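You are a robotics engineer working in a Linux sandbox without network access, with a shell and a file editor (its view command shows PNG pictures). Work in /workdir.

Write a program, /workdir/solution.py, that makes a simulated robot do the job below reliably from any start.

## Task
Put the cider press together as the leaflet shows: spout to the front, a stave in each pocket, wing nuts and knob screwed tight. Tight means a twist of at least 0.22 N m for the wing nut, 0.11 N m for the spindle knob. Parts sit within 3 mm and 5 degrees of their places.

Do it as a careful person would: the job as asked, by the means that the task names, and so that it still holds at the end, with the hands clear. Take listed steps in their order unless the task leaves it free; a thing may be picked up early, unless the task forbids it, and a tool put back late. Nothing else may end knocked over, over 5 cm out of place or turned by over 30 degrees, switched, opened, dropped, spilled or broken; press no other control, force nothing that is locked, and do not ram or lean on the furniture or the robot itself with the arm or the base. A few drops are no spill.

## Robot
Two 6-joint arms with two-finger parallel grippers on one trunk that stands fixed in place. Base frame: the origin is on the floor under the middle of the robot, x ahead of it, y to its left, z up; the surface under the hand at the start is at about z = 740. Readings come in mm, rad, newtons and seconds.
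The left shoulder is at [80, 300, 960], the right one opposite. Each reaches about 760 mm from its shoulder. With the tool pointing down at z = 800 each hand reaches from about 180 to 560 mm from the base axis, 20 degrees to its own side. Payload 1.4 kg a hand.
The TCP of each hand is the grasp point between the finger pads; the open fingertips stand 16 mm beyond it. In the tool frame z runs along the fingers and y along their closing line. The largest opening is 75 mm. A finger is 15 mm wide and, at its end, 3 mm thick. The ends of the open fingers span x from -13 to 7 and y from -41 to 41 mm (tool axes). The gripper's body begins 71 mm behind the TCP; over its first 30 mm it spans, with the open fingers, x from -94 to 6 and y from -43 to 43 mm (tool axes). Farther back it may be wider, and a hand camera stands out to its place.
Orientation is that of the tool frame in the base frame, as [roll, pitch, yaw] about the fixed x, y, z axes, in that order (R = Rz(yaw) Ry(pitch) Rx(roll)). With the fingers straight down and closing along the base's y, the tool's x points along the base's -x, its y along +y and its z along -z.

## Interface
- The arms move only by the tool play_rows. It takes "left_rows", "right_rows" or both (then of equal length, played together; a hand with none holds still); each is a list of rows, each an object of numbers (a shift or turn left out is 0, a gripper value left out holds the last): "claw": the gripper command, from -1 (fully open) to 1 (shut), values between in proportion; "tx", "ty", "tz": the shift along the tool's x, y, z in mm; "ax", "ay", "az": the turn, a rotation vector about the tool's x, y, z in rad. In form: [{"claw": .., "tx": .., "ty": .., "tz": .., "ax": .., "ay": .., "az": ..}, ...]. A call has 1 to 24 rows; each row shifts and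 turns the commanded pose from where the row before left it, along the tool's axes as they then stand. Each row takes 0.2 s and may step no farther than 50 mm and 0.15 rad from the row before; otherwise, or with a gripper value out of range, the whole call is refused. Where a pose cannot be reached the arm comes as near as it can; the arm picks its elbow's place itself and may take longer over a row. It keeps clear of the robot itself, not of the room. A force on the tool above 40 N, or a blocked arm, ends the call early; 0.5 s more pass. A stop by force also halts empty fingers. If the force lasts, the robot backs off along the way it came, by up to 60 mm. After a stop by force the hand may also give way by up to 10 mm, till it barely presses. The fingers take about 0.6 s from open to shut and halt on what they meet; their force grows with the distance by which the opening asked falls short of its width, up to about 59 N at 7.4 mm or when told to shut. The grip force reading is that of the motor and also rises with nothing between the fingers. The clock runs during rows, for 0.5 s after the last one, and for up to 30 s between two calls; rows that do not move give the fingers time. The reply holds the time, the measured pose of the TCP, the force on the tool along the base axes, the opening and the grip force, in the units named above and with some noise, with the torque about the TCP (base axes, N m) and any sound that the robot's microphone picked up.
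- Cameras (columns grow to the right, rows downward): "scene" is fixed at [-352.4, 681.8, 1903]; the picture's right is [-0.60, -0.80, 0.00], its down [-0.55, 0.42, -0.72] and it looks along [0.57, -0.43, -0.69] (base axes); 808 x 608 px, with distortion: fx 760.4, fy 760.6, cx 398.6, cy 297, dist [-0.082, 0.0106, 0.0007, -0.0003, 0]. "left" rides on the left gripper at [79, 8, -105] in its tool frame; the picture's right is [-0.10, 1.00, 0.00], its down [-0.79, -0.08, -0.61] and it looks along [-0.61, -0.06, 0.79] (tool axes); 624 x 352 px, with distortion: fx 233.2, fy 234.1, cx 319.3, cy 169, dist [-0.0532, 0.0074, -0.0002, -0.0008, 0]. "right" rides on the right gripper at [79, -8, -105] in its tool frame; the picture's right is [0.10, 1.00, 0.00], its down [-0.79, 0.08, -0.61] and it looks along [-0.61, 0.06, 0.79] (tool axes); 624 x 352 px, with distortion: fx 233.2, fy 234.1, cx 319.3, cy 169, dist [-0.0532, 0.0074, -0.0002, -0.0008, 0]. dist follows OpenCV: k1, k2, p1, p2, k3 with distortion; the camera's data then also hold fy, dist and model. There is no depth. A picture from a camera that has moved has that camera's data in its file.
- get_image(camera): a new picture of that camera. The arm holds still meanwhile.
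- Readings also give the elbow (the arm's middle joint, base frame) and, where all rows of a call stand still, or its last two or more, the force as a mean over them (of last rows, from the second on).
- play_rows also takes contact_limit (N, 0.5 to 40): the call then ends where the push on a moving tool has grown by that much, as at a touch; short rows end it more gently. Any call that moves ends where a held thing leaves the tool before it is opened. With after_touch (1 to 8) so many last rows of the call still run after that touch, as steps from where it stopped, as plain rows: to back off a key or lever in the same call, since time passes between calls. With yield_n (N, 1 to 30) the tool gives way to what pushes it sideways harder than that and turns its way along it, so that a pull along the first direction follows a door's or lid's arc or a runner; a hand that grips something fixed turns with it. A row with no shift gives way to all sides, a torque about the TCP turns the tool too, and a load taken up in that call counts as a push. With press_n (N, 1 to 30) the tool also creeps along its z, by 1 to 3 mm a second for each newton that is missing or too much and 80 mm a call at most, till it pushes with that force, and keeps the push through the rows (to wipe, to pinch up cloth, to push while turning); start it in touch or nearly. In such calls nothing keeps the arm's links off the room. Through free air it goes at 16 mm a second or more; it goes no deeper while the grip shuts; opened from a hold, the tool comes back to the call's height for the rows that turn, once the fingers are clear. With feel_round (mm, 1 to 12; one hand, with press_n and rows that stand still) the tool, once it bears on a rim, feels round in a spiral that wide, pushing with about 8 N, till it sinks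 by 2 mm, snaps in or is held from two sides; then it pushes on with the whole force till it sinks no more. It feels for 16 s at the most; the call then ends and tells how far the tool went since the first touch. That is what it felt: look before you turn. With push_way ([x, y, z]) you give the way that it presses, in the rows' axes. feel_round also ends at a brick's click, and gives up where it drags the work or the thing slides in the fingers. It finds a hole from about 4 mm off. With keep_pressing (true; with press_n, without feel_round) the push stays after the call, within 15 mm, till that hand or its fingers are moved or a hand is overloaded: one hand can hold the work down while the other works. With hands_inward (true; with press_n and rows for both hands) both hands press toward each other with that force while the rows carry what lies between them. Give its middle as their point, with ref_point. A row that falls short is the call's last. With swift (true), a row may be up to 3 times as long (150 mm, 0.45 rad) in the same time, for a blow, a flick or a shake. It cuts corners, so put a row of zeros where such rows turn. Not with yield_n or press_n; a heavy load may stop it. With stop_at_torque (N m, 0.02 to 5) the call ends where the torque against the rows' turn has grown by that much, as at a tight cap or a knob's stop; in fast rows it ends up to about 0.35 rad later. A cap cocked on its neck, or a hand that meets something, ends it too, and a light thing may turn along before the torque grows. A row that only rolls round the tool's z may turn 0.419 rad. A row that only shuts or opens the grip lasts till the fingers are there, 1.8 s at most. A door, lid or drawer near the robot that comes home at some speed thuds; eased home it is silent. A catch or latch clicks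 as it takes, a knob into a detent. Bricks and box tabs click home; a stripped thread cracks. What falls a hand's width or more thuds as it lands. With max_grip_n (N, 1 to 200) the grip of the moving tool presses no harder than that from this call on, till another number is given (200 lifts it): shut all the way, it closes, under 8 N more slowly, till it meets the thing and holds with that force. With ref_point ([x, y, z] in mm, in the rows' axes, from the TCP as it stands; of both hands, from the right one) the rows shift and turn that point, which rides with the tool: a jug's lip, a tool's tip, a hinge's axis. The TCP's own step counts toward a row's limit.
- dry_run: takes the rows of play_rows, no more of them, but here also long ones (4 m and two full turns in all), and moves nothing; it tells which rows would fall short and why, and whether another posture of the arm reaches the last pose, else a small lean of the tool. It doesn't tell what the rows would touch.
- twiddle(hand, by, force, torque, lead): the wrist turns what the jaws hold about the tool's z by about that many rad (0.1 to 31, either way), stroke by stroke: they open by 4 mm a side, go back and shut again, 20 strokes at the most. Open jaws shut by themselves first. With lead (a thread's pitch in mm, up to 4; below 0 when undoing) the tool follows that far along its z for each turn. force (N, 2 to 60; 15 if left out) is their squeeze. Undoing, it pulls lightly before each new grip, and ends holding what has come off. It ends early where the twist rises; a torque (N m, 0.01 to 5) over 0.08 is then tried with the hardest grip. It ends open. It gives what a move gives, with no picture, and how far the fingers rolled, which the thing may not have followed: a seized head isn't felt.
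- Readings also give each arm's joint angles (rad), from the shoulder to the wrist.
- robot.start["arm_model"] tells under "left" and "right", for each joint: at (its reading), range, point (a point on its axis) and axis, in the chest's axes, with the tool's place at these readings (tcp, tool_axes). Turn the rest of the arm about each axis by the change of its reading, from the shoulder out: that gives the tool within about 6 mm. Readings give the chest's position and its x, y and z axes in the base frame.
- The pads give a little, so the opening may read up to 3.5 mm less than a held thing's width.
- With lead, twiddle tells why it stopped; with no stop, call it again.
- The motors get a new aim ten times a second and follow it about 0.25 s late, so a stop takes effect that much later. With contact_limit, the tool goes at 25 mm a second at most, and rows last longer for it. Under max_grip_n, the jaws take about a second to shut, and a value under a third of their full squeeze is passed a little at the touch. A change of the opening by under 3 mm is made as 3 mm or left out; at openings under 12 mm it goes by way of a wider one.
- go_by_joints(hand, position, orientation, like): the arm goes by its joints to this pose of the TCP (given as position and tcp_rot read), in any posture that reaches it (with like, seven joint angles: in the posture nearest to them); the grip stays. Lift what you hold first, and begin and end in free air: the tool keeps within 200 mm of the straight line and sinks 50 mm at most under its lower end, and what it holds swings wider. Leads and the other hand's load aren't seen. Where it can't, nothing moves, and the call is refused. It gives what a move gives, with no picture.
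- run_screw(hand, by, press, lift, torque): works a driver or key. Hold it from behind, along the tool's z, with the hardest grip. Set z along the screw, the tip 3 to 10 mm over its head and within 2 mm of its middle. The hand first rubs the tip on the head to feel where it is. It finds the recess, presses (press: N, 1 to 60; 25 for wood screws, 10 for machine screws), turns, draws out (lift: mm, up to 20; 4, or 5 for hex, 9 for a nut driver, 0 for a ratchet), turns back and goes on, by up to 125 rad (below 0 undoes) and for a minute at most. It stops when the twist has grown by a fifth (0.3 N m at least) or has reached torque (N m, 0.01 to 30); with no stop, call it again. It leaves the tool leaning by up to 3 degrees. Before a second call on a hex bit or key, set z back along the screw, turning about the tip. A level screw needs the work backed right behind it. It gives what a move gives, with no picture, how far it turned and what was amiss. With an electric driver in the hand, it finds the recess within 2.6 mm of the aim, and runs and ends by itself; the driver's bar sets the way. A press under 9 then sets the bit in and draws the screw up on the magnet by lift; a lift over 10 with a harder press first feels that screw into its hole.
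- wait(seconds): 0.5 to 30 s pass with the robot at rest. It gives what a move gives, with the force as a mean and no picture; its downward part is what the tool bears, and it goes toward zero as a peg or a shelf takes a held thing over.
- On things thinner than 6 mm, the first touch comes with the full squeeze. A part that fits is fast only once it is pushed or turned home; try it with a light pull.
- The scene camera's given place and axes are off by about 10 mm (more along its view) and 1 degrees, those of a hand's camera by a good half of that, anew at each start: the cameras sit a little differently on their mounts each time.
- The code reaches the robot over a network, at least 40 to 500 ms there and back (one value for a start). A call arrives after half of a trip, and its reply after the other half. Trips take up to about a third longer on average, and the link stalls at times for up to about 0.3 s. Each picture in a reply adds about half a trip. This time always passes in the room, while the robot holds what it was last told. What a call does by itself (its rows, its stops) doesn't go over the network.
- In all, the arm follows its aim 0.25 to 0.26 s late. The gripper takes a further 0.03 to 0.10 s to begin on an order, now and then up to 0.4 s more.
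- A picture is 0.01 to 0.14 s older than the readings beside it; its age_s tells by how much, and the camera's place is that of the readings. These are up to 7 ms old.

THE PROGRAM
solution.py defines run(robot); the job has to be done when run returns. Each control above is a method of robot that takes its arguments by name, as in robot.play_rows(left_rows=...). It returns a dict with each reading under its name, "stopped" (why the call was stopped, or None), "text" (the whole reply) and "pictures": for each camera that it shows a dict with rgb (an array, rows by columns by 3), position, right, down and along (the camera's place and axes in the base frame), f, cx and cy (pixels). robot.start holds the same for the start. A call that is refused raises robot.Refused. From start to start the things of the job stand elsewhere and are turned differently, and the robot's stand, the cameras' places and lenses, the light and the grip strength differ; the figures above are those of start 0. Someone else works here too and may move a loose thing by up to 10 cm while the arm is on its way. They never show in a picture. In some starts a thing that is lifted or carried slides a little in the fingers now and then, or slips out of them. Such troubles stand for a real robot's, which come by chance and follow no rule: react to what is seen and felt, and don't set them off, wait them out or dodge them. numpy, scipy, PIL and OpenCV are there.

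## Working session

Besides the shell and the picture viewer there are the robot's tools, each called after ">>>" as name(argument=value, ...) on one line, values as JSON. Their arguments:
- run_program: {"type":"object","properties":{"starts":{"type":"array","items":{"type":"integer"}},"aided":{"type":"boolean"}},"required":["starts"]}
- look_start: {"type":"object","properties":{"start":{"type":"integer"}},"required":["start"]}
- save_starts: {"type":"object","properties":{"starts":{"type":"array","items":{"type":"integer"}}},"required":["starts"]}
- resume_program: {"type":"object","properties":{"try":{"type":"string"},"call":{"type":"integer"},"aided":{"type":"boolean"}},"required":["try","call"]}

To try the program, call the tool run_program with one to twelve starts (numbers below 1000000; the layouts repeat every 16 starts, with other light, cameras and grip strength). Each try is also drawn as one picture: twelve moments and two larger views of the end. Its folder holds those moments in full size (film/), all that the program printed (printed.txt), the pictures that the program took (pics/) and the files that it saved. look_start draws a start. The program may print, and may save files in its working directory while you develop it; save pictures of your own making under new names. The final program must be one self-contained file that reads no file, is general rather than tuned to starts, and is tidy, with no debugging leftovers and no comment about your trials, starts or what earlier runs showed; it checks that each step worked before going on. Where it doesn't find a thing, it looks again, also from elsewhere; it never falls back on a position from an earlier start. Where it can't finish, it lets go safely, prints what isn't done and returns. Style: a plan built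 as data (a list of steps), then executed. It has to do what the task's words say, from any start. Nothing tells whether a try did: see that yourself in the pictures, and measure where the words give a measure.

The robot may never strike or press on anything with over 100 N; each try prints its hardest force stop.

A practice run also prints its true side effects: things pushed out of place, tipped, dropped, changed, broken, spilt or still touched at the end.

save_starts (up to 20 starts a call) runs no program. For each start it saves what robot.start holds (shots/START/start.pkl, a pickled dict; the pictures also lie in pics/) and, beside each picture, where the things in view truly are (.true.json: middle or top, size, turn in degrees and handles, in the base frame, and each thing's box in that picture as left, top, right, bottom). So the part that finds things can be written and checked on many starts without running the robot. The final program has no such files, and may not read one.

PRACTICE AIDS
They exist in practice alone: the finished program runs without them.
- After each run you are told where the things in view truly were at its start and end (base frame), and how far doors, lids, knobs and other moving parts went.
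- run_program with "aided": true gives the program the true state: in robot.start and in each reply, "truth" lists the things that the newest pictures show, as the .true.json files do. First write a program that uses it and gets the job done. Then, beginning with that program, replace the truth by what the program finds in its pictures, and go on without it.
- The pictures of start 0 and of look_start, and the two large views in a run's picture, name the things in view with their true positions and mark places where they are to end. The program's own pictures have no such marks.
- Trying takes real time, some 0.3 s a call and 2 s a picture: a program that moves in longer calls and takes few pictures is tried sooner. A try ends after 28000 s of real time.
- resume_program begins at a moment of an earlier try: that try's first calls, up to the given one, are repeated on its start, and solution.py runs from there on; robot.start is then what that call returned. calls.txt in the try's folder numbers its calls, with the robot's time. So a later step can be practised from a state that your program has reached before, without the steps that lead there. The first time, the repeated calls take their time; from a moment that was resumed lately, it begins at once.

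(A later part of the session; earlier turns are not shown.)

```bash
cd /workdir; cat src/f_belief.py src/n_look.py
```

```text
# ---------------------------------------------------------------- what is believed to be where

# An arm's errors: joint offsets, sag of joints 2 to 5 per N m, play of joints 1 and 5, shift and lean of its foot.
ERROR_MEAN = np.r_[np.zeros(6), np.array([0.03, 0.03, 0.45, 0.45, -0.08, -0.05]) * DEG, 0, 0, 0, 0, -0.5 * DEG]
ERROR_DOUBT = np.r_[np.array([1, 1.3, 1.3, 2.5, 2.5, 2.5, 0.04, 0.08, 0.25, 0.3, 0.06, 0.05]) * DEG,
                    20, 20, 20, 0.7 * DEG, 0.7 * DEG]
LINK_WEIGHTS = ((1, (0, 0, 130), 14.7), (2, (-55, 0, 130), 9.8), (3, (0, 0, 40), 3.9), (4, (0, 0, 20), 3.9),
                (5, (10, 0, 75), 6.9))
UNEXPLAINED = spread(0.55, 0.14)
FIT_FLOOR, FIT_TRUST = spread(0.12, 0.12), 0.2


class Belief:
    """A Kalman filter over the arms' errors and a tree of poses: hands, cameras and things.

    Each pose is kept in its parent's frame, with its error as a small step in its own axes.
    """

    def __init__(self):
        self.cov, self.slots = np.zeros((0, 0)), {}
        self.local, self.parent, self.tools = {}, {}, {}
        self.errors = {hand: ERROR_MEAN.copy() for hand in HANDS}
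        self.play = {hand: np.zeros(6) for hand in HANDS}
        self.weights = dict(WEIGHTS)
        self.joints, self.opening = {}, {}
        self.table, self.table_tints = np.array([(200.0, 900.0), (-600.0, 700.0)]), {}

    def begin(self, reply, scene):
        for hand in HANDS:
            self.grow(hand + " errors", np.diag(ERROR_DOUBT ** 2))
            self.add(hand, None, np.eye(4), UNEXPLAINED)
            self.add(hand + " camera", hand, camera_mount(hand), spread((3, 3.3, 7), 0.35))
            self.joints[hand] = joints_for(hand, tool_read(reply, hand))
        self.read(reply)
        for hand in HANDS:
            self.pin(hand, None, tool_read(reply, hand), spread(3, 1000))
        axes, _, back = np.linalg.svd(np.c_[scene["right"], scene["down"], scene["along"]])
        self.add("scene camera", None, frame(axes @ back, scene["position"]), spread((8, 8, 16), 0.9))

    def grow(self, name, cov):
        old = len(self.cov)
        self.slots.setdefault(name, slice(old, old + len(cov)))
        self.cov = np.pad(self.cov, (0, max(0, self.slots[name].stop - old)))
        self.cov[self.slots[name]] = self.cov[:, self.slots[name]] = 0
        self.cov[self.slots[name], self.slots[name]] = cov

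    def add(self, name, parent, local, cov):
        self.grow(name, cov)
        self.parent[name], self.local[name] = parent, local

    def forget(self, name):
        for child in self.children(name):
            self.hang(child, None)
        self.local.pop(name, None)
        self.parent.pop(name, None)

    def lose(self, name):
        """Nothing is known of a thing but over which spot it last was; it is kept out of the way, under the table."""
        self.local[name] = moved(self.local[name], (TABLE - 200 - self.middle(name)[2]) * UP)

    def is_lost(self, name):
        return name not in self.local or self.middle(name)[2] < TABLE - 100

    def things(self):
        return [name for name in self.local if kind_of(name) in SHAPES]

    def children(self, parent):
        return [name for name in self.things() if self.parent[name] == parent]

    def read(self, reply):
        """Take in the readings; the farther an arm went, the less of its unexplained error is left."""
        for hand in HANDS:
            joints, slot = joints_for(hand, tool_read(reply, hand)), self.slots[hand]
            went = joints - self.joints[hand]
            kept = math.exp(-length(went) / 0.25 - 0.15 * min(length(went) / 0.008, 1))
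            self.local[hand] = step_of(six_of(self.local[hand]) * kept)
            self.cov[slot] *= kept
            self.cov[:, slot] *= kept
            self.cov[slot, slot] += (1 - kept ** 2) * UNEXPLAINED
            self.play[hand] = np.clip(self.play[hand] + went / (0.1 * DEG), -1, 1)
            self.joints[hand], self.opening[hand] = joints, reply[hand + "_grip_width"]
        self.tools = {}

    def load(self, hand):
        """The weight that a hand carries, and where it acts in the tool's frame."""
        for name in self.children(hand):
            return self.weights[kind_of(name)], apply(self.local[name], shape_of(name).middle * UP * 0.8)
        return 0.0, np.zeros(3)

    def joint_terms(self, hand, joints):
        """How the first twelve errors turn the joints (6 by 12)."""
        frames = links(hand, joints)
        weight, centre = self.load(hand)
        twists, torques = joint_twists(frames), np.zeros(6)
        for link, centre, weight in (*LINK_WEIGHTS, (6, centre, weight)):
            x, y, _ = apply(frames[link], centre)
            torques[:link + 1] += weight / 1000 * (x * twists[4] - y * twists[3] - twists[2])[:link + 1]
        return np.c_[np.eye(6), np.diag(torques)[:, 1:5], np.diag(self.play[hand])[:, [0, 4]]]

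    def foot(self, hand):
        errors, at = self.errors[hand], shift(*shoulder(hand))
        return at @ step_of(np.r_[errors[12:], 0]) @ inv(at)

    def arm(self, hand):
        """The true frames of an arm's links and tool, and how the tool moves with the arm's errors."""
        if hand not in self.tools:
            joints, errors = self.joints[hand], self.errors[hand]
            terms, lost = self.joint_terms(hand, joints), lengthwise(joints)
            foot = moved(self.foot(hand), -lost @ errors[12:15])
            frames = [foot @ f for f in links(hand, joints + terms @ errors[:12])]
            slopes = np.c_[joint_twists(frames) @ terms, adjoint(shift(*shoulder(hand)))[:, :5]]
            slopes[:3, 12:15] -= lost
            self.tools[hand] = frames, slopes
        return self.tools[hand]

    def joints_to_read(self, hand, poses):
        """Roughly what the joints read when the tool truly is at a pose, or at each of many."""
        terms = self.joint_terms(hand, self.joints[hand])
        return joints_for(hand, inv(self.foot(hand)) @ poses @ inv(self.local[hand])) - terms @ self.errors[hand][:12]

    def links_at(self, hand, joints):
        """Roughly the true frames of the links at other readings."""
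        terms, foot = self.joint_terms(hand, joints if joints.ndim == 1 else self.joints[hand]), self.foot(hand)
        return [foot @ f for f in links(hand, joints + terms @ self.errors[hand][:12])]

    def spare_reach(self, hand, joints):
        """How much farther than at such readings an arm could truly reach."""
        bend = joints[..., 2] - FOREARM_BEND
        along = (turn(2, joints[..., 0]) @ turn(1, joints[..., 1] + bend / 2))[..., :3, 2]
        return 514 - 516 * np.cos(bend / 2) - 0.42 * np.maximum(along @ self.errors[hand][12:15], 0)

    def reading_for(self, hand, pose):
        """What the tool reads when it truly is at a pose."""
        errors, joints = self.errors[hand], self.joints_to_read(hand, pose)
        for _ in range(3):
            foot = moved(self.foot(hand), -lengthwise(np.maximum(joints, (-PI, -PI, 0.45, 0, 0, 0))) @ errors[12:15])
            joints = joints_for(hand, inv(foot) @ pose @ inv(self.local[hand])) - self.joint_terms(hand, joints) @ errors[:12]
        return links(hand, joints)[-1]

    def pose(self, name):
        if name is None:
            return np.eye(4)
        return (self.arm(name)[0][-1] if name in HANDS else self.pose(self.parent[name])) @ self.local[name]

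    def middle(self, name):
        return apply(self.pose(name), shape_of(name).middle)

    def slopes(self, name):
        """How a pose moves, as a twist in the base frame, with each number of the state."""
        if name is None:
            return np.zeros((6, len(self.cov)))
        out = self.slopes(self.parent[name])
        out[:, self.slots[name]] += adjoint(self.pose(name))
        if name in HANDS:
            out[:, self.slots[name + " errors"]] = self.arm(name)[1]
        return out

    def relation(self, name, origin):
        """A pose in the frame of another, how it moves with the state, and its covariance."""
        pose = self.pose(name)
        slopes = adjoint(inv(pose)) @ (self.slopes(name) - self.slopes(origin))
        return inv(self.pose(origin)) @ pose, slopes, slopes @ self.cov @ slopes.T

    def learn(self, slopes, info, pull):
        """The Kalman update, for a measurement given by its information and its pull."""
        gain = self.cov @ slopes.T @ np.linalg.inv(np.eye(6) + info @ slopes @ self.cov @ slopes.T)
        change = gain @ pull
        self.cov -= gain @ info @ slopes @ self.cov
        self.cov = (self.cov + self.cov.T) / 2
        for name in self.local:
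            self.local[name] = self.local[name] @ step_of(change[self.slots[name]])
        for hand in HANDS:
            if hand in self.local:
                self.errors[hand] += change[self.slots[hand + " errors"]]
        self.tools = {}

    def pin(self, name, origin, measured, cov):
        """Learn that a pose, in the frame of another, is about as given."""
        pose, slopes, _ = self.relation(name, origin)
        info = np.linalg.inv(cov)
        self.learn(slopes, info, info @ six_of(inv(pose) @ measured))

    def accept(self, fit, slopes, cov):
        floor = FIT_TRUST * np.linalg.inv(np.eye(6) + FIT_TRUST * fit.info @ FIT_FLOOR)
        pull = (fit.info + np.linalg.inv(cov + spread(0.02, 0.01))) @ fit.offset
        self.learn(slopes, floor @ fit.info, floor @ pull)

    def hang(self, name, parent):
        """From now on a thing rides with another parent."""
        pose, slopes, cov = self.relation(name, parent)
        slot, row = self.slots[name], slopes @ self.cov
        self.cov[slot], self.cov[:, slot] = row, row.T
        self.cov[slot, slot] = cov
        self.parent[name], self.local[name], self.tools = parent, pose, {}

    def own_axes(self, name, cov, axes):
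        """A covariance given in the axes of some pose, in those of a thing."""
        into = adjoint(inv(self.pose(name)) @ axes)
        return into @ cov @ into.T

    def loosen(self, name, cov, axes=None):
        """A thing may have moved in its parent's frame; cov is in its own axes, or in those of the pose given."""
        self.cov[self.slots[name], self.slots[name]] += cov if axes is None else self.own_axes(name, cov, axes)

    def clashes(self, name, pose):
        """Whether a thing at a pose would lie deep in another, or just where one of its kind is."""
        points, middle = apply(pose, shape_of(name).cloud()), apply(pose, shape_of(name).middle)
        return any((shape_of(other).distances(apply(inv(self.pose(other)), points)) < -3).mean() > 0.15
                   or kind_of(other) == kind_of(name) and length(self.middle(other) - middle) < 12
                   for other in self.things() if other != name)

    def shapes(self, camera=None):
        """Every thing and every piece of the robot with its pose, as a camera would see them."""
        out = {name: (shape_of(name), self.pose(name)) for name in self.things()}
        out["trunk"] = TRUNK, np.eye(4)
        for hand in HANDS:
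            own = camera == hand + " camera"
            out[hand] = gripper_shape(round(self.opening[hand]), 1.0 if own else 2.0), self.pose(hand)
            if not own:
                out.update({(hand, link): (shape, self.arm(hand)[0][link]) for link, shape in LIMBS.items()})
        back = inv(self.pose(camera))
        return {name: (shape, back @ pose) for name, (shape, pose) in out.items()}
# ---------------------------------------------------------------- getting about and looking

SOUGHT = ("leaflet", "pan", "wheel", "base", "rack", "plate", "hoop", "yoke", "cradle", "rest", *NUTS, "knob")
# Postures that leave the scene camera a free view, and poses (of the left hand) that overlook the table.
PARKED = {hand: np.array([85 * SIDE[hand], -15, 125, 65, 0, 0]) * DEG for hand in HANDS}
LOOKOUTS = (((330, 370, 1020), 15, 15), ((340, 250, 1080), -15, 22), ((340, 150, 1010), -35, 12))
# How far a thing may be off and still count as seen where it was believed to be.
ASTRAY = spread(5, 6)


def lookout(hand, point, heading, tilt):
    return joints_for(hand, tool_pose(np.multiply(point, (1, SIDE[hand], 1)), heading * SIDE[hand] * DEG, tilt * DEG))


class Scout(Arms):
    """Arms that find their way and look at things."""

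    def travel(self, hand, joints, opening=None):
        """Go to a posture by a free path; the other arm makes way if it must."""
        wide = self.belief.opening[hand] if opening is None else opening
        path = find_path(self.belief, hand, joints, wide)
        if path is None and find_path(self.belief, hand, joints, wide, False) is not None:
            self.go(OTHER[hand], REST[OTHER[hand]])
            path = find_path(self.belief, hand, joints, wide)
        if path is None:
            raise Mishap(f"the {hand} arm finds no free path")
        if not self.follow(hand, path[1:], opening):
            raise Mishap(f"the {hand} arm was stopped on its way: {self.reply['stopped']}")

    def go(self, hand, joints):
        """Go to a posture if there is a free path; the answer says whether the arm is there."""
        if length(self.belief.joints[hand] - joints) < 0.1:
            return True
        path = find_path(self.belief, hand, joints, self.belief.opening[hand])
        return path is not None and self.follow(hand, path[1:])

    def make_way(self, hand, tools, opening):
        """Send the other arm to rest if it stands near any of the poses that this hand is to take."""
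        room = Room(self.belief, hand)
        room.items = room.items[-1 - len(LIMBS):]
        if room.clearance(np.array(tools), opening, held_points(self.belief, hand)).min() < PATH_ROOM:
            self.go(OTHER[hand], REST[OTHER[hand]])

    def look(self, camera, *wanted, skip=(), most=3):
        """Take a picture and learn from it; a loose thing that is plainly gone from its spot is sought around it."""
        view = self.view(camera)
        view.correct(wanted, skip, most)
        if any(fit.good for fit in view.fits.values()):
            for name, fit in list(view.fits.items()):
                if fit.seen > 60 and fit.support < 0.25 and name in SOUGHT[1:] and self.belief.parent[name] is None:
                    self.seek(name, [view], self.belief.middle(name)[:2, None] + (-150, 150))
        return view

    def survey(self):
        """Learn the cameras' mounts, the table and where every thing is."""
        unfitted = {hand for hand in HANDS if not View(self.belief, hand, self.reply["pictures"][hand]).fit_mount(hand)}
        for hand in HANDS:
            self.follow(hand, [np.r_[self.belief.joints[hand][0], REST[hand][1:]], PARKED[hand]])
        scene = self.view("scene")
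        scene.learn_tint()
        scene.find_table()
        views = [self.seek_missing(scene)]
        for pose in LOOKOUTS:
            for hand in HANDS:
                self.follow(hand, [lookout(hand, *pose)])
                view = self.view(hand)
                if hand in unfitted and view.fit_mount(hand):
                    unfitted.remove(hand)
                if pose is LOOKOUTS[0]:
                    view.learn_tint()
                view.correct(most=8)
                views.append(self.seek_missing(view))
        scene = self.view("scene")
        scene.correct(most=8)
        for name in SOUGHT[1:]:
            self.seek(name, [*views, scene])

    def seek(self, name, views, area=None):
        """Seek a thing in some views; where it was believed to be it stays, unless they show it elsewhere."""
        search, known = Search(self.belief, name), name in self.belief.local
        for view in views:
            search.add(view)
        if known:
            search.propose(None, self.belief.pose(name), spread(2, 2))
        if not known or search.guesses[0].merit < BEYOND_DOUBT:
            for view in views:
                search.scan(view, area)
        if (best := search.best()) and not (known and search.alike(best.pose, self.belief.pose(name))):
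            search.settle()

    def seek_missing(self, view):
        for name in SOUGHT:
            if name not in self.belief.local:
                self.seek(name, [view])
        return view

    def free_hands(self, point):
        """The hands that hold nothing, the one nearer to a point first."""
        return sorted((hand for hand in HANDS if not self.belief.children(hand)),
                      key=lambda hand: length(shoulder(hand) - point))

    def take_post(self, hand, points, unlike=None, keep_off=(), stay=True):
        """Bring a hand's camera to where it sees some points, from aside of a line of sight if one is given."""
        for joints in find_views(self.belief, hand, points, unlike, keep_off)[:5]:
            if joints is None:
                if stay:
                    return True
            elif (path := find_path(self.belief, hand, joints, FULL_OPENING)) is not None:
                return self.follow(hand, path[1:], FULL_OPENING)
        return False

    def inspect(self, name):
        """Look at a thing afresh; the answer says whether it is seen about where it is believed to be."""
        belief = self.belief
        points, middle = apply(belief.pose(name), shape_of(name).cloud()), belief.middle(name)
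        points = points[::len(points) // 40 + 1]
        for hand in self.free_hands(middle):
            if self.take_post(hand, points, middle - belief.pose(hand + " camera")[:3, 3], stay=False):
                if self.look(hand, skip=[name]).match(name, slack=ASTRAY):
                    return True
        return False

    def search_views(self, near):
        """Ever more views of the table, beginning with those of a spot above it and of the table below that."""
        ring = np.array([(math.cos(a), math.sin(a), 0) for a in degrees(0, 330, 30)])
        unknown = [(boxes("table", ((-90, 90), (-90, 90), (0, 100))), shift(*near[:2], TABLE))]
        for points in (near + 30 * ring + 10 * UP, np.r_[near[:2], TABLE + 30] + 100 * ring):
            for hand in self.free_hands(near):
                if self.take_post(hand, points, keep_off=unknown):
                    yield self.look(hand)
        for hand in HANDS:
            self.go(hand, PARKED[hand])
        yield self.look("scene", most=8)
        for pose, hand in itertools.product(LOOKOUTS, self.free_hands(near)):
            if self.go(hand, lookout(hand, *pose)):
                yield self.look(hand, most=6)

    def perches(self, name):
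        """Where a thing may sit other than on the table: in its holder, or in its place in the press."""
        found = [(holder, pose) for holder, held in CONTENTS.items() if name in held for pose in held.values()]
        step = next((step for step in PLAN if step.name == kind_of(name)), None)
        if step and (step.on == "base" or self.belief.parent.get(step.on) == "base"):
            found += [(step.on, seat @ stand(0, 0, z, yaw)) for seat in step.seats
                      for z in ((0, step.entry - 2) if step.torque else (0,))
                      for yaw in (step.yaws[:12] if step.name == "nut" else step.yaws[:1])]
        return [(parent, pose) for parent, pose in found if parent in self.belief.local]

    def find(self, name):
        """Search for a thing that is not where it was believed to be, or that was never seen."""
        belief = self.belief
        if (holder := belief.parent.get(name)) in CONTENTS and not self.inspect(holder):
            self.find(holder)
        near = belief.middle(name) if name in belief.local else np.r_[belief.table.mean(1), TABLE]
        near[2] = max(near[2], TABLE)
        search = Search(belief, name)
        for parent, local in self.perches(name):
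            search.propose(parent, local, PERCHED)
        for view in self.search_views(near):
            search.add(view)
            search.scan(view)
            if name in PARTS:
                search.scan(view, near[:2, None] + (-150, 150), FLOORS[1:])
            if len(search.views) > 1 and search.settle() and self.inspect(name):
                return
        raise Mishap(f"the {name} is nowhere to be seen")
```

```bash
cd /workdir; cat dev/harness.py; cat dev/lg.sh; grep -nE "done: call|: the |Giving" runs/045_start125/printed.txt | cut -c1-170 | tail -50
```

```text
"""Development harness: logs calls, saves checkpoints, resumes."""
import sys,os,glob,pickle,time,json,traceback,functools
sys.path.insert(0,'/workdir/dev')
import built as S
from built import *
np.set_printoptions(precision=1,suppress=True,linewidth=190)
cv2.setNumThreads(1)
class Spy:
    def __init__(s,robot,n=0):
        s.robot,s.start,s.n,s.Refused=robot,robot.start,n,robot.Refused;s.f=open('log.txt','w');s.t=time.time();s.job=None;s.pic=0
    def say(s,*a): print('%d|%.0fs'%(s.n,time.time()-s.t),*a,file=s.f,flush=True)
    def __getattr__(s,name):
        def call(**k):
            r=getattr(s.robot,name)(**k);s.n+=1
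            if name=='get_image':
                s.last=(k['camera'],r['pictures'][k['camera']],r.get('truth'))
            else:
                hs=[h for h in HANDS if h+'_rows' in k or k.get('hand')==h] or HANDS
                rows=k.get(hs[0]+'_rows',[]);extra={a:(np.round(b,2).tolist() if isinstance(b,(list,float)) else b) for a,b in k.items() if 'rows' not in a}
                notes=[l for l in r['text'].split('\n') if not l.startswith(('time_s','left_','right_','chest','stops so')) and 'joints allow' not in l]
                s.say('   ',name[:4],len(rows),extra or '',*[f"{h[0]} {np.array(r[h+'_position'])} F{np.array(r[h+'_wrist_force'])} T{r[h+'_ft_torque']} w{r[h+'_grip_width']}" for h in hs],*notes)
            return r
        return call
def wrap_all(spy):
    def wrap(cls,name,before=None,after=None):
        f=getattr(cls,name);f=getattr(f,'orig',f)
        def g(self,*a,**k):
            if before:before(self,*a,**k)
            r=f(self,*a,**k)
            if after:after(self,r,*a,**k)
            return r
        g.orig=f;setattr(cls,name,g)
    def viewed(j,v,cam):
        b=dict(j.belief.__dict__);b['cov']=b['cov'].astype('f4');v.n=spy.n
        pickle.dump(dict(cam=cam,pic={k:x for k,x in spy.last[1].items()},belief=b,truth=spy.last[2]),open(f'v{spy.n:04d}.pkl','wb'))
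    wrap(Arms,'view',after=viewed)
    def matched(v,r,name,*a,**k):
        f=v.fits[name];spy.say('      ',v.camera[0].upper(),name,'ok' if r else 'NO','sup %.2f seen %d sur %.0f'%(f.support,f.seen,getattr(f,'surprise',-1)),*((f.offset[:3],f.offset[3:]/DEG) if hasattr(f,'offset') else ()))
        if hasattr(v,'n'):pickle.dump((v.belief.shapes(v.camera).keys().__len__(),{n:p for n,(s,p) in v.belief.shapes(v.camera).items()}),open(f'p{v.n:04d}.pkl','wb'))
    wrap(View,'match',after=matched)
    wrap(Search,'settle',before=lambda q:spy.say('      settle',q.name,len(q.views),*['%.0f%s%s'%(g.merit,g.parent or '',apply(g.pose,shape_of(q.name).middle).round()) for g in sorted(q.guesses,key=lambda g:-g.merit)[:3]]))
    def offed(j,r,name,place): spy.say('     off',name,r[:3],r[3:]/DEG)
    wrap(Handler,'off',after=offed)
    def held(j,r,n,cam,*a,**k):
        o=six_of(shift(*-PAD)@j.belief.local[n]@j.grips[j.belief.parent[n]].settled@shift(*PAD));spy.say('     hold',n,cam,r,o[:3],o[3:]/DEG)
    wrap(Handler,'see_hold',after=held)
    ti=lambda T:round(math.degrees(math.acos(min(1,-T[2,2]))))
    wrap(Handler,'fetch',before=lambda j,n,h,g:spy.say('FETCH',n,h,'w',g.width,'tilt',ti(j.belief.pose(n)@g.pose),'at',j.belief.pose(n)[:3,3]))
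    wrap(Handler,'put',before=lambda j,n,p:spy.say('PUT',n,p.parent,p.pose[:3,3],'yaw %.0f'%(yaw_of(p.pose)/DEG),'tilt',ti(j.tool_for(n,p)),'drop',p.drop),after=lambda j,r,n,p:j.off(n,p))
    wrap(Arms,'twist',after=lambda j,r,h,ax:spy.say('     twist %.2f'%r,'lag',(j.short/DEG).round(1)))
    wrap(Arms,'follow',after=lambda j,r,h,*a:spy.say('     lag',j.short/DEG,'sag',j.sag[h]/DEG))
    wrap(Scout,'travel',before=lambda j,h,*a:spy.say('  travel',h))
    wrap(Scout,'inspect',before=lambda j,n:spy.say('INSPECT',n))
    wrap(Scout,'find',before=lambda j,n:spy.say('FIND',n))
    wrap(Mishap,'__init__',before=lambda e,*a:spy.say('MISHAP',*a))
def save(job,spy,k,tag=''):
    d={a:b for a,b in job.__dict__.items() if a!='robot'};d['reply']={a:b for a,b in d['reply'].items() if a!='pictures'}
    pickle.dump((spy.n,k,d),open('c%04d.pkl'%spy.n,'wb'));spy.say('CHECKPOINT',k,tag)
    with open('/workdir/dev/checkpoints.txt','a') as f:f.write(json.dumps([os.getcwd()+'/c%04d.pkl'%spy.n,d['reply']['left_position'],d['reply']['right_position']])+'\n')
def begin(robot):
    """The job and the number of the next step; resumes where a checkpoint has the same readings."""
    spy=Spy(robot);wrap_all(spy)
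    if robot.start.get('time_s',0)==0 and 'scene' in robot.start.get('pictures',{}) and 'left_position' in robot.start:
        job=Job(spy);job.survey();job.robot.wait(seconds=0.5);save(job,spy,0);return job,spy,0
    r=robot.start;here=np.r_[r['left_position'],r['right_position']]
    C=[json.loads(l) for l in open('/workdir/dev/checkpoints.txt')][::-1]
    path=min(C,key=lambda c:round(np.abs(np.r_[c[1],c[2]]-here).max()))
    n,k,d=pickle.load(open(path[0],'rb'));print('resumed',path[0],'step',k,'off %.1f'%np.abs(np.r_[path[1],path[2]]-here).max())
    job=Job.__new__(Job);job.__dict__.update(d);job.robot=spy;spy.n=n;job.reply=r;job.__dict__.setdefault('free_seats',d.get('seats'));job.belief.__dict__.setdefault('weights',dict(WEIGHTS));job.belief.read(r);return job,spy,k
def steps(robot,last=99,count=99,only=None):
    job,spy,k0=begin(robot)
    for k in only or range(k0,min(last+1,len(PLAN),k0+count)):
        t=time.time();n=spy.n
        try: job.do(PLAN[k])
        except Mishap as e: print('step',k,'MISHAP',e);break
        job.robot.wait(seconds=0.5);save(job,spy,k+1);print('step',k,PLAN[k].name,'done: call',spy.n,'(%d calls, %.0f s)'%(spy.n-n,time.time()-t))
    return job,spy
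def whole(robot):
    job,spy=steps(robot);job.withdraw()
#!/bin/bash
# lg.sh RUN FROM TO [all]: the log between two calls
f=$(ls -d /workdir/runs/${1/:/_start}*|head -1)/log.txt
awk -F'|' -v a=$2 -v b=$3 '$1>=a && $1<=b' $f | grep -v "seen 0 " | sed 's/|[0-9]*s */ /; s/  */ /g; s/\[ /[/g; s/ \]/]/g' | cut -c1-${W:-200}
1:pan: the fingers closed to 9.6 mm on the yoke
2:step 0 pan done: call 89 (71 calls, 393 s)
3:step 1 stave done: call 119 (30 calls, 147 s)
4:step 2 stave done: call 145 (26 calls, 167 s)
5:step 3 stave done: call 170 (25 calls, 127 s)
6:step 4 stave done: call 201 (31 calls, 150 s)
7:step 5 stave done: call 229 (28 calls, 191 s)
8:step 6 stave done: call 257 (28 calls, 160 s)
9:step 7 stave done: call 286 (29 calls, 137 s)
10:step 8 stave done: call 309 (23 calls, 84 s)
11:step 9 stave done: call 337 (28 calls, 119 s)
12:step 10 hoop done: call 366 (29 calls, 167 s)
13:plate: the plate does not sit right
14:step 11 plate done: call 461 (95 calls, 604 s)
15:yoke: the fingers closed to 0.0 mm on the yoke
16:yoke: the left arm was stopped on its way: stopped in row 21 (left hand): the arm was blocked; the commanded pose is now the measured one
17:yoke: the left arm was stopped on its way: stopped in row 9 (left hand): the arm was blocked; the commanded pose is now the measured one
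18:yoke: the left arm was stopped on its way: stopped in row 15 (left hand): the arm was blocked; the commanded pose is now the measured one
19:yoke: the left arm was stopped on its way: stopped in row 8 (left hand): the arm was blocked; the commanded pose is now the measured one
20:yoke: the left arm was stopped on its way: stopped in row 9 (left hand): the arm was blocked; the commanded pose is now the measured one
21:yoke: the left arm was stopped on its way: stopped in row 9 (left hand): the arm was blocked; the commanded pose is now the measured one
22:yoke: the yoke has moved
23:yoke: the yoke does not go in
24:yoke: the yoke does not go in
```

```bash
cd /workdir; cat src/i_grips.py; cat src/e_parts.py
```

```text
# ---------------------------------------------------------------- grips and room

# The tool's pose in a thing's frame as the fingers close and once the pads have squared the thing, its width there,
# the opening before and after, a rating, within how many degrees the pads square it (0 if they do not), whether
# it keeps still enough in them to be seated, and how much lower the fingertips go to bear on the table as they close.
Grip = collections.namedtuple("Grip", "pose settled width opening cost square firm dip", defaults=(0.0,))
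PAD = np.array([-2.0, 0.0, 8.0])
ALONG, ACROSS, ALL_ROUND = (0, PI), (PI / 2, -PI / 2), degrees(0, 345, 15)
FAR = 40.0


def pinches(point, headings, width, spare, cost=0.0, tilts=(-20, 75), back=0.0, poses=(np.eye(4),), square=0.0,
            firm=True, leans=(0,), ahead=0.0):
    """Grips with the pads on a point, or that far back or ahead of it, at every tilt about the closing line.

    Leaning ones meet the thing's faces at an angle and turn it as they close, which gives some more reach.
    """
    grips = []
    for pose, heading, lean in itertools.product(poses, headings, leans):
        for tilt in degrees(*tilts, 5 if firm and not lean else 10):
            tools = (pose @ stand(*point, heading) @ turn(0, np.array([lean * DEG, 0])) @ tool_pose((0, 0, 0), 0, tilt)
                     @ shift(*-PAD - (ahead, 0, back)))
            grips.append(Grip(*tools, width, width + spare + abs(lean) / 4,
                              cost + min(abs(tilt - 0.3), 1) + (6 + abs(lean) / 4 if lean else 0), square, firm))
    return grips


def hand_points(opening):
    """Points on the fingers and the gripper's body, for one opening or many, and the room each point needs."""
    fingers, body = finger_points(0.0), GRIPPER_BODY.cloud(13)
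    points = np.r_[fingers, body]
    apart = np.r_[np.sign(np.arange(len(fingers)) // 2 % 2 - 0.5), np.zeros(len(body))][:, None] * (0, 0.5, 0)
    return points + np.asarray(opening)[..., None, None] * apart, np.interp(points[:, 2], (-62, -10), (5, 0.5))


def yoke_grips():
    half, fine = turn(2, np.array(ALONG)), degrees(0, 352.5, 7.5)
    for y in (0, 35, 65, 90):
        yield from pinches((0, y, 33), ACROSS, 33.6, 14, (y / 30) ** 2, poses=half[:1 + (y > 0)], square=0.5)
    for y in (-85, -60, -32, 32, 60, 85):
        sides = [shift(6.5 * side, y, 31) @ turn(1, side * PI / 2) @ turn(2, PI / 2) for side in (-1, 1)]
        yield from pinches((0, 0, 0), ALONG, 25.5, 14, 2 + (y / 30) ** 2, (-20, 60), poses=sides, square=0.7,
                           firm=abs(y) < 70, leans=(0, -15, 15, -30, 30))
    for z in (53, 55):
        yield from pinches((0, 0, z), degrees(0, 300, 60), 26.8, 14, 1.5 * (z - 51), (10, 75))
    yield from pinches((0, 0, 55), degrees(30, 330, 60), 30.6, 12, 5, (10, 75), firm=False)
    yield from pinches((0, 0, 91), ALONG + ACROSS, 9.6, 14, 4, (10, 110), 3)
    yield from pinches((0, 0, 78), fine, 22, 14, 6, (20, 90), firm=False)
    yield from pinches((0, 0, 99.5), fine, 7.4, 14, 7, (20, 90), 3, firm=False)


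def wheel_grips():
    rim = turn(2, ALL_ROUND)
    for z, tilts in ((7, (0, 30)), (8, (35, 65))):
        yield from pinches((23, 0, z), ALONG, 7, 11, 0.5, tilts, 4, rim[::6], 1.5)
        yield from pinches((29, 0, z), ALONG, 7, 11, 1.5, tilts, 4, rim[::6], 1.5)
        yield from pinches((0, 0, z + 1), degrees(45, 315, 90), 33.4, 9, 0, tilts, 3)
        yield from pinches((48, 0, z), ACROSS, 11.5, 11, 5, tilts, 4, rim, firm=False)


def table_grips(kind, pose):
    """Grips with the fingertips sliding on the table: on a washer, or on the wings of a nut that lies level."""
    floor = apply(pose, SHAPES[kind].points)[:, 2].min()
    if floor < TABLE + 4 and kind == "washer":
        height, headings, width = 1, ALL_ROUND, 25
    elif floor < TABLE + 4 and kind == "nut" and lean_of(pose) > 0.7 and abs(pose[2, 0]) < 0.17:
        height, headings, width = 17, np.add(ACROSS, math.atan2(pose[1, 0], pose[0, 0])), 45
    else:
        return []
    spot, grips = np.r_[(pose @ shift(z=height))[:2, 3], max(floor, TABLE) + 1.6], []
    for heading, tilt in itertools.product(headings, degrees(-30, 40, 5)):
        tool = inv(pose) @ tool_pose(spot, heading, tilt) @ shift(-np.clip(20 * tilt, -4, 4), 0, -FINGERTIP)
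        grips.append(Grip(tool, tool, width, width + 11, 3 + 2 * abs(tilt), 0.0, True, 3.0))
    return grips


@functools.lru_cache(None)
def grips_on(kind):
    """Every way to hold a kind of thing that keeps the rest of the hand off it."""
    rim, half = turn(2, ALL_ROUND), turn(2, np.array(ALONG))
    grips = {
        "pan": lambda: pinches((78.5, 0, 15), ACROSS, 3, 11, 0, (-20, 55), 0, turn(2, degrees(0, 350, 10)), 1.5),
        "stave": lambda: [*pinches((0, 0, 87), ACROSS, 10, 12, square=0.35),
                          *pinches((0, 0, 88), ALONG, 32, 9, 1, square=0.6),
                          *pinches((0, 0, 93), ACROSS, 10, 8, 2, back=3, square=0.35),
                          *pinches((0, 0, 94), ALONG, 32, 6, 3, back=3, square=0.6),
                          *pinches((0, 0, 98.5), ALONG, 32, 7, 5, (20, 75), 3, square=0.6),
                          *pinches((0, 7, 93), ACROSS, 10, 8, 2.5, back=3, poses=half, square=0.35)],
        "hoop": lambda: pinches((60.2, 0, 17), ACROSS, 13.7, 9, 0, (0, 55), poses=rim),
        "plate": lambda: [*pinches((0, 0, 88), ALL_ROUND, 29.6, 14, 0, (0, 70)),
                          *pinches((0, 0, 93), degrees(0, 352.5, 7.5), 29.6, 14, 3, (70, 80), 3)],
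        "yoke": yoke_grips,
        "washer": lambda: [*pinches((0, 0, 1), ALL_ROUND, 25, 9, 0, (0, 60), 4),
                           *pinches((0, 0, 1), degrees(0, 355, 5), 25, 9, 4, (10, 45), 5.5, ahead=4)],
        "nut": lambda: [*pinches((0, 0, 12), ALONG, 18.8, 10),
                        *pinches((0, 0, 17), ACROSS, 45, 12, 1.5, (-110, 110), 3.5),
                        *table_grips("nut", shift(z=TABLE) @ LYING["nut"]),
                        *pinches((0, 0, 7.5), ACROSS, 10, 12, 4, (-40, 40), 4, firm=False,
                                 poses=half @ shift(z=5) @ turn(2, PI / 2) @ turn(1, PI / 2))],
        "wheel": wheel_grips,
        "knob": lambda: pinches((0, 0, 12), ALL_ROUND, 26, 12, 0, (0, 70))}[kind]()
    kept = []
    for grip in grips:
        (shut, _), (wide, need) = hand_points(grip.width), hand_points(grip.opening)
        stem = LIMBS[5].cloud(13) - WRIST_TO_TCP
        checks = (grip.settled, shut, -3.5), (grip.pose, wide, need), (grip.pose, stem, 6), (grip.settled, stem, 6)
        if all((SHAPES[kind].distances(apply(tool, points)) > room).all() for tool, points, room in checks):
            kept.append(grip)
    return kept


def way_out(tools):
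    """The direction in which open fingers leave a thing: backward and up, square to the closing line."""
    closing = tools[..., :3, 1]
    return unit(UP - closing * closing[..., 2:] - tools[..., :3, 2])


class Room:
    """What one arm has to keep clear of: the furniture, the things, the robot itself."""

    def __init__(self, belief, hand, without=(), other_arm=True, more=()):
        self.belief, self.hand = belief, hand
        (front, back), (right, left) = belief.table
        furniture = [((front - 25, back), (right, left + 25), (TABLE - 100, TABLE)),
                     ((back, back + 200), (right, left), (TABLE, 2000)), ((0, back), (right - 200, right), (TABLE, 2000))]
        items = [(boxes("table", ranges), np.eye(4)) for ranges in furniture] + [(TRUNK, np.eye(4)), *more]
        items += [(shape_of(name), belief.pose(name)) for name in belief.things()
                  if name not in without and belief.parent[name] != hand]
        if other_arm:
            items += arm_shapes(belief.arm(OTHER[hand])[0], belief.opening[OTHER[hand]])
        self.items = []
        for shape, pose in items:
            corners = apply(pose, shape.points)
            self.items.append((shape, inv(pose), corners.min(0) - FAR, corners.max(0) + FAR))

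    def distances(self, points):
        """How far each point is from everything, up to FAR."""
        flat = points.reshape(-1, 3)
        out, (x, y, z) = np.full(len(flat), FAR), np.ascontiguousarray(flat.T)
        for shape, back, low, high in self.items:
            near = np.flatnonzero((z < high[2]) & (y > low[1]) & (y < high[1]) & (x > low[0]) & (x < high[0])
                                  & (z > low[2]))
            if len(near):
                out[near] = np.minimum(out[near], shape.distances(apply(back, flat[near])))
        return out.reshape(points.shape[:-1])

    def clearance(self, tools, opening, held=None):
        """The room left round the arm, and round the points of a held thing, with the tool at each pose."""
        frames = self.belief.links_at(self.hand, self.belief.joints_to_read(self.hand, tools))
        points, need = hand_points(opening)
        parts = [(apply(tools, points), need), (apply(tools, LIMBS[5].cloud(13) - WRIST_TO_TCP), 4),
                 (apply(frames[3], LIMBS[3].cloud(22)), 10), (apply(frames[2], LIMBS[2].cloud(28)), 12)]
        if held is not None:
            parts.append((apply(tools, held), 2))
        return np.min([(self.distances(points) - need).min(-1) for points, need in parts], 0)


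def arm_shapes(frames, opening):
    return [(gripper_shape(round(opening), 2.0), frames[-1])] + [(shape, frames[link]) for link, shape in LIMBS.items()]
# ---------------------------------------------------------------- the parts

POST_Y, POST_TOP, BASE_TOP, YOKE_TOP, SPINDLE_TOP = 102.0, 215.7, 24.8, 43.6, 102.4
POCKET_ANGLES = degrees(0, 320, 40)


def base_shape():
    pieces, marks, solids = [block((-79.4, 79.4), (-127.2, 127.2), (0, 24.4), "oak")], [], []
    for side in (-1, 1):
        pieces.append(lathe([(7.9, 24.4), (7.9, 173.7), (5.9, 175.7), (4.8, 175.7), (4.8, POST_TOP)], "steel",
                            shift(0, side * POST_Y), 20))
        marks += [mark for x in (-64.1, 64.1) for mark in circle(4.5, shift(x, side * 111.5, 24.4), 10)]
        solids += [ring(0, 8, 24, 176, side * POST_Y), ring(0, 5, 176, 216, side * POST_Y)]
    return Shape(pieces, marks, solids + [box((-80, 80), (-128, 128), (0, BASE_TOP))])


def pan_shape():
    """The spout points toward -x."""
    pieces = [tube(76.95, 79.95, 0, 23.3, "red", n=54, notch=8 / 77), prism(polygon(24, 77.5), 0.5, 3.2, "red"),
              prism(polygon(9, 50.3), 3.2, 21, "red"), block((-103.8, -77), (-11, 11), (0, 3.2), "red")]
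    near, far = apply(turn(2, -20 * DEG), [(50.3, 16.45, 0), (61.3, 16.45, 0)])[:, :2]
    for angle in POCKET_ANGLES:
        pieces.append(block((61.5, 64.75), (-10.85, 10.85), (3.2, 21), "red", turn(2, angle)))
        pieces.append(prism([near, far, far * (1, -1), near * (1, -1)], 3.2, 21, "red", turn(2, angle + 20 * DEG)))
    pieces += [block((-16.9, 16.9), (77, 117.9), (11.7, 21), "red", turn(2, angle)) for angle in (0, PI)]
    pieces += [block((-103.8, -78), ys, (0, 14.8), "red") for ys in ((8, 11), (-11, -8))]
    marks = circle(9, shift(0, POST_Y, 21)) + circle(9, shift(0, -POST_Y, 21))
    return Shape(pieces, marks, [ring(77, 80, 0, 24), ring(0, 80, 0, 4), ring(0, 65, 0, 21),
                                 box((-17, 17), (80, 118), (12, 21)), box((-17, 17), (-118, -80), (12, 21)),
                                 box((-104, -80), (-11, 11), (0, 15))])


def yoke_shape():
    pieces = [block((-16.8, 16.8), (-122, 122), (18.1, 43.6), "oak"), prism(polygon(6, 13.4, PI / 6), 43.6, 52, "brass"),
              lathe([(7.2, 0), (7.2, 77), (11, 77), (11, 79.5), (3.7, 79.5), (3.7, SPINDLE_TOP)], "steel", n=16),
              block((-4.8, 4.8), (-4.8, 4.8), (79.5, 93.2), "steel")]
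    marks = [mark for y in (-POST_Y, POST_Y) for z in (18.1, 43.6) for mark in circle(5.5, shift(0, y, z), 14)]
    return Shape(pieces, marks, [box((-17, 17), (-122, 122), (18, 44)), ring(0, 14.5, 44, 52), ring(0, 7.2, 0, 77),
                                 ring(0, 11, 77, 79.5), ring(0, 5, 79, SPINDLE_TOP)])


def wheel_shape():
    pieces = [lathe([(48 + 5.75 * math.cos(a), 5.5 + 5.75 * math.sin(a)) for a in degrees(0, 330, 30)], "green",
                    n=40, hollow=True), tube(5.5 * 2 ** 0.5, 11.85 * 2 ** 0.5, 0, 13, "green", turn(2, PI / 4), 4)]
    pieces += [block((11.85, 48), (-3.5, 3.5), (2.2, 8.5), "green", turn(2, a)) for a in degrees(0, 270, 90)]
    return Shape(pieces, (), [ring(42.5, 53.5, 0, 11), box((-12, 12), (-12, 12), (0, 13)),
                              box((-45, 45), (-3.5, 3.5), (2, 8.5)), box((-3.5, 3.5), (-45, 45), (2, 8.5))])


def nut_shape():
    wing = [(7.5, 0), (22.6, 12.8), (22, 21), (15, 21.8), (7.5, 9.4)]
    pieces = [prism(wing, -1.8, 1.8, "brass", turn(2, angle) @ turn(0, PI / 2)) for angle in (0, PI)]
    return Shape(pieces + [tube(5.25, 9.4, 0, 10, "brass", n=20)], (),
                 [ring(0, 9.4, 0, 10), box((9, 22.6), (-1.8, 1.8), (4, 22)), box((-22.6, -9), (-1.8, 1.8), (4, 22))])


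def leaflet_shape():
    board = block((0, 3), (-205, 205), (0, 296), "paper", turn(1, 30 * DEG))
    steps = [box((0.577 * z, 185), (-207, 207), (z, z + 32)) for z in range(0, 256, 32)]
    return Shape([board, block((3, 185), (-205, 205), (0, 2), "paper")], (), steps)


SHAPES = {
    "base": base_shape(), "pan": pan_shape(), "yoke": yoke_shape(), "wheel": wheel_shape(), "nut": nut_shape(),
    "stave": Shape([block((-4.6, 4.6), (-15.6, 15.6), (0, 99.8), "oak")], (), [box((-5, 5), (-16, 16), (0, 100))]),
    "hoop": Shape([lathe([(64, 0), (67, 0), (67, 20.4), (53.3, 20.4), (53.3, 17.4), (64, 17.4)], "steel", n=54,
                         hollow=True)], (), [ring(64, 67, 0, 20.4), ring(53.3, 67, 17.4, 20.4)]),
    "plate": Shape([lathe([(47, 0), (47, 15.4), (14.8, 15.4), (14.8, 99.3)], "oak", n=36)],
                   circle(10.7, shift(0, 0, 99.3)), [ring(0, 47, 0, 16), ring(0, 15, 0, 100)]),
    "washer": Shape([tube(5.5, 12.5, 0, 1.9, "steel", n=24)], (), [ring(0, 12.5, 0, 2)]),
    "knob": Shape([lathe([(13, 0)] + [(13 * math.cos(a), 13 + 9.5 * math.sin(a)) for a in degrees(0, 84, 14)],
                         "black", n=20)], (), [ring(0, 13, 0, 22.5)]),
    "rack": boxes("pine", ((-59.7, 59.7), (-84.8, 84.8), (0, 25.5))),
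    "rest": boxes("pine", ((-17.8, 17.8), (-50, 50), (0, 5.4)), ((-15.9, 15.9), (22.2, 29.8), (5.4, 13.6)),
                  ((-15.9, 15.9), (-29.8, -22.2), (5.4, 13.6))),
    "cradle": boxes("pine", ((-23.8, 23.8), (-50.3, 50.3), (0, 5.4)), ((-23.8, 23.8), (50.3, 69.9), (0, 27.3)),
                    ((-23.8, 23.8), (-69.9, -50.3), (0, 27.3))),
    "leaflet": leaflet_shape()}

WEIGHTS = dict(pan=5.3, stave=0.22, hoop=2.8, plate=1.2, yoke=2.8, washer=0.06, nut=0.35, wheel=3.0, knob=0.15)
STAVES = tuple(f"stave {k + 1}" for k in range(9))
WASHERS, NUTS = ("washer 1", "washer 2"), ("nut 1", "nut 2")
PARTS = ("pan", *STAVES, "hoop", "plate", "yoke", *WASHERS, *NUTS, "wheel", "knob")
# What the rack and the washers' rest hold, and where.
CONTENTS = {
    "rack": dict(zip(STAVES, [stand(-33, y, 6, PI / 2) for y in range(-68, 69, 34)]
                     + [stand(33, y, 6, PI / 2) for y in range(-51, 52, 34)])),
    "rest": dict(zip(WASHERS, (shift(0, -26, 14), shift(0, 26, 14))))}


def kind_of(name):
    return name.split()[0]


def shape_of(name):
    return SHAPES[kind_of(name)]
```

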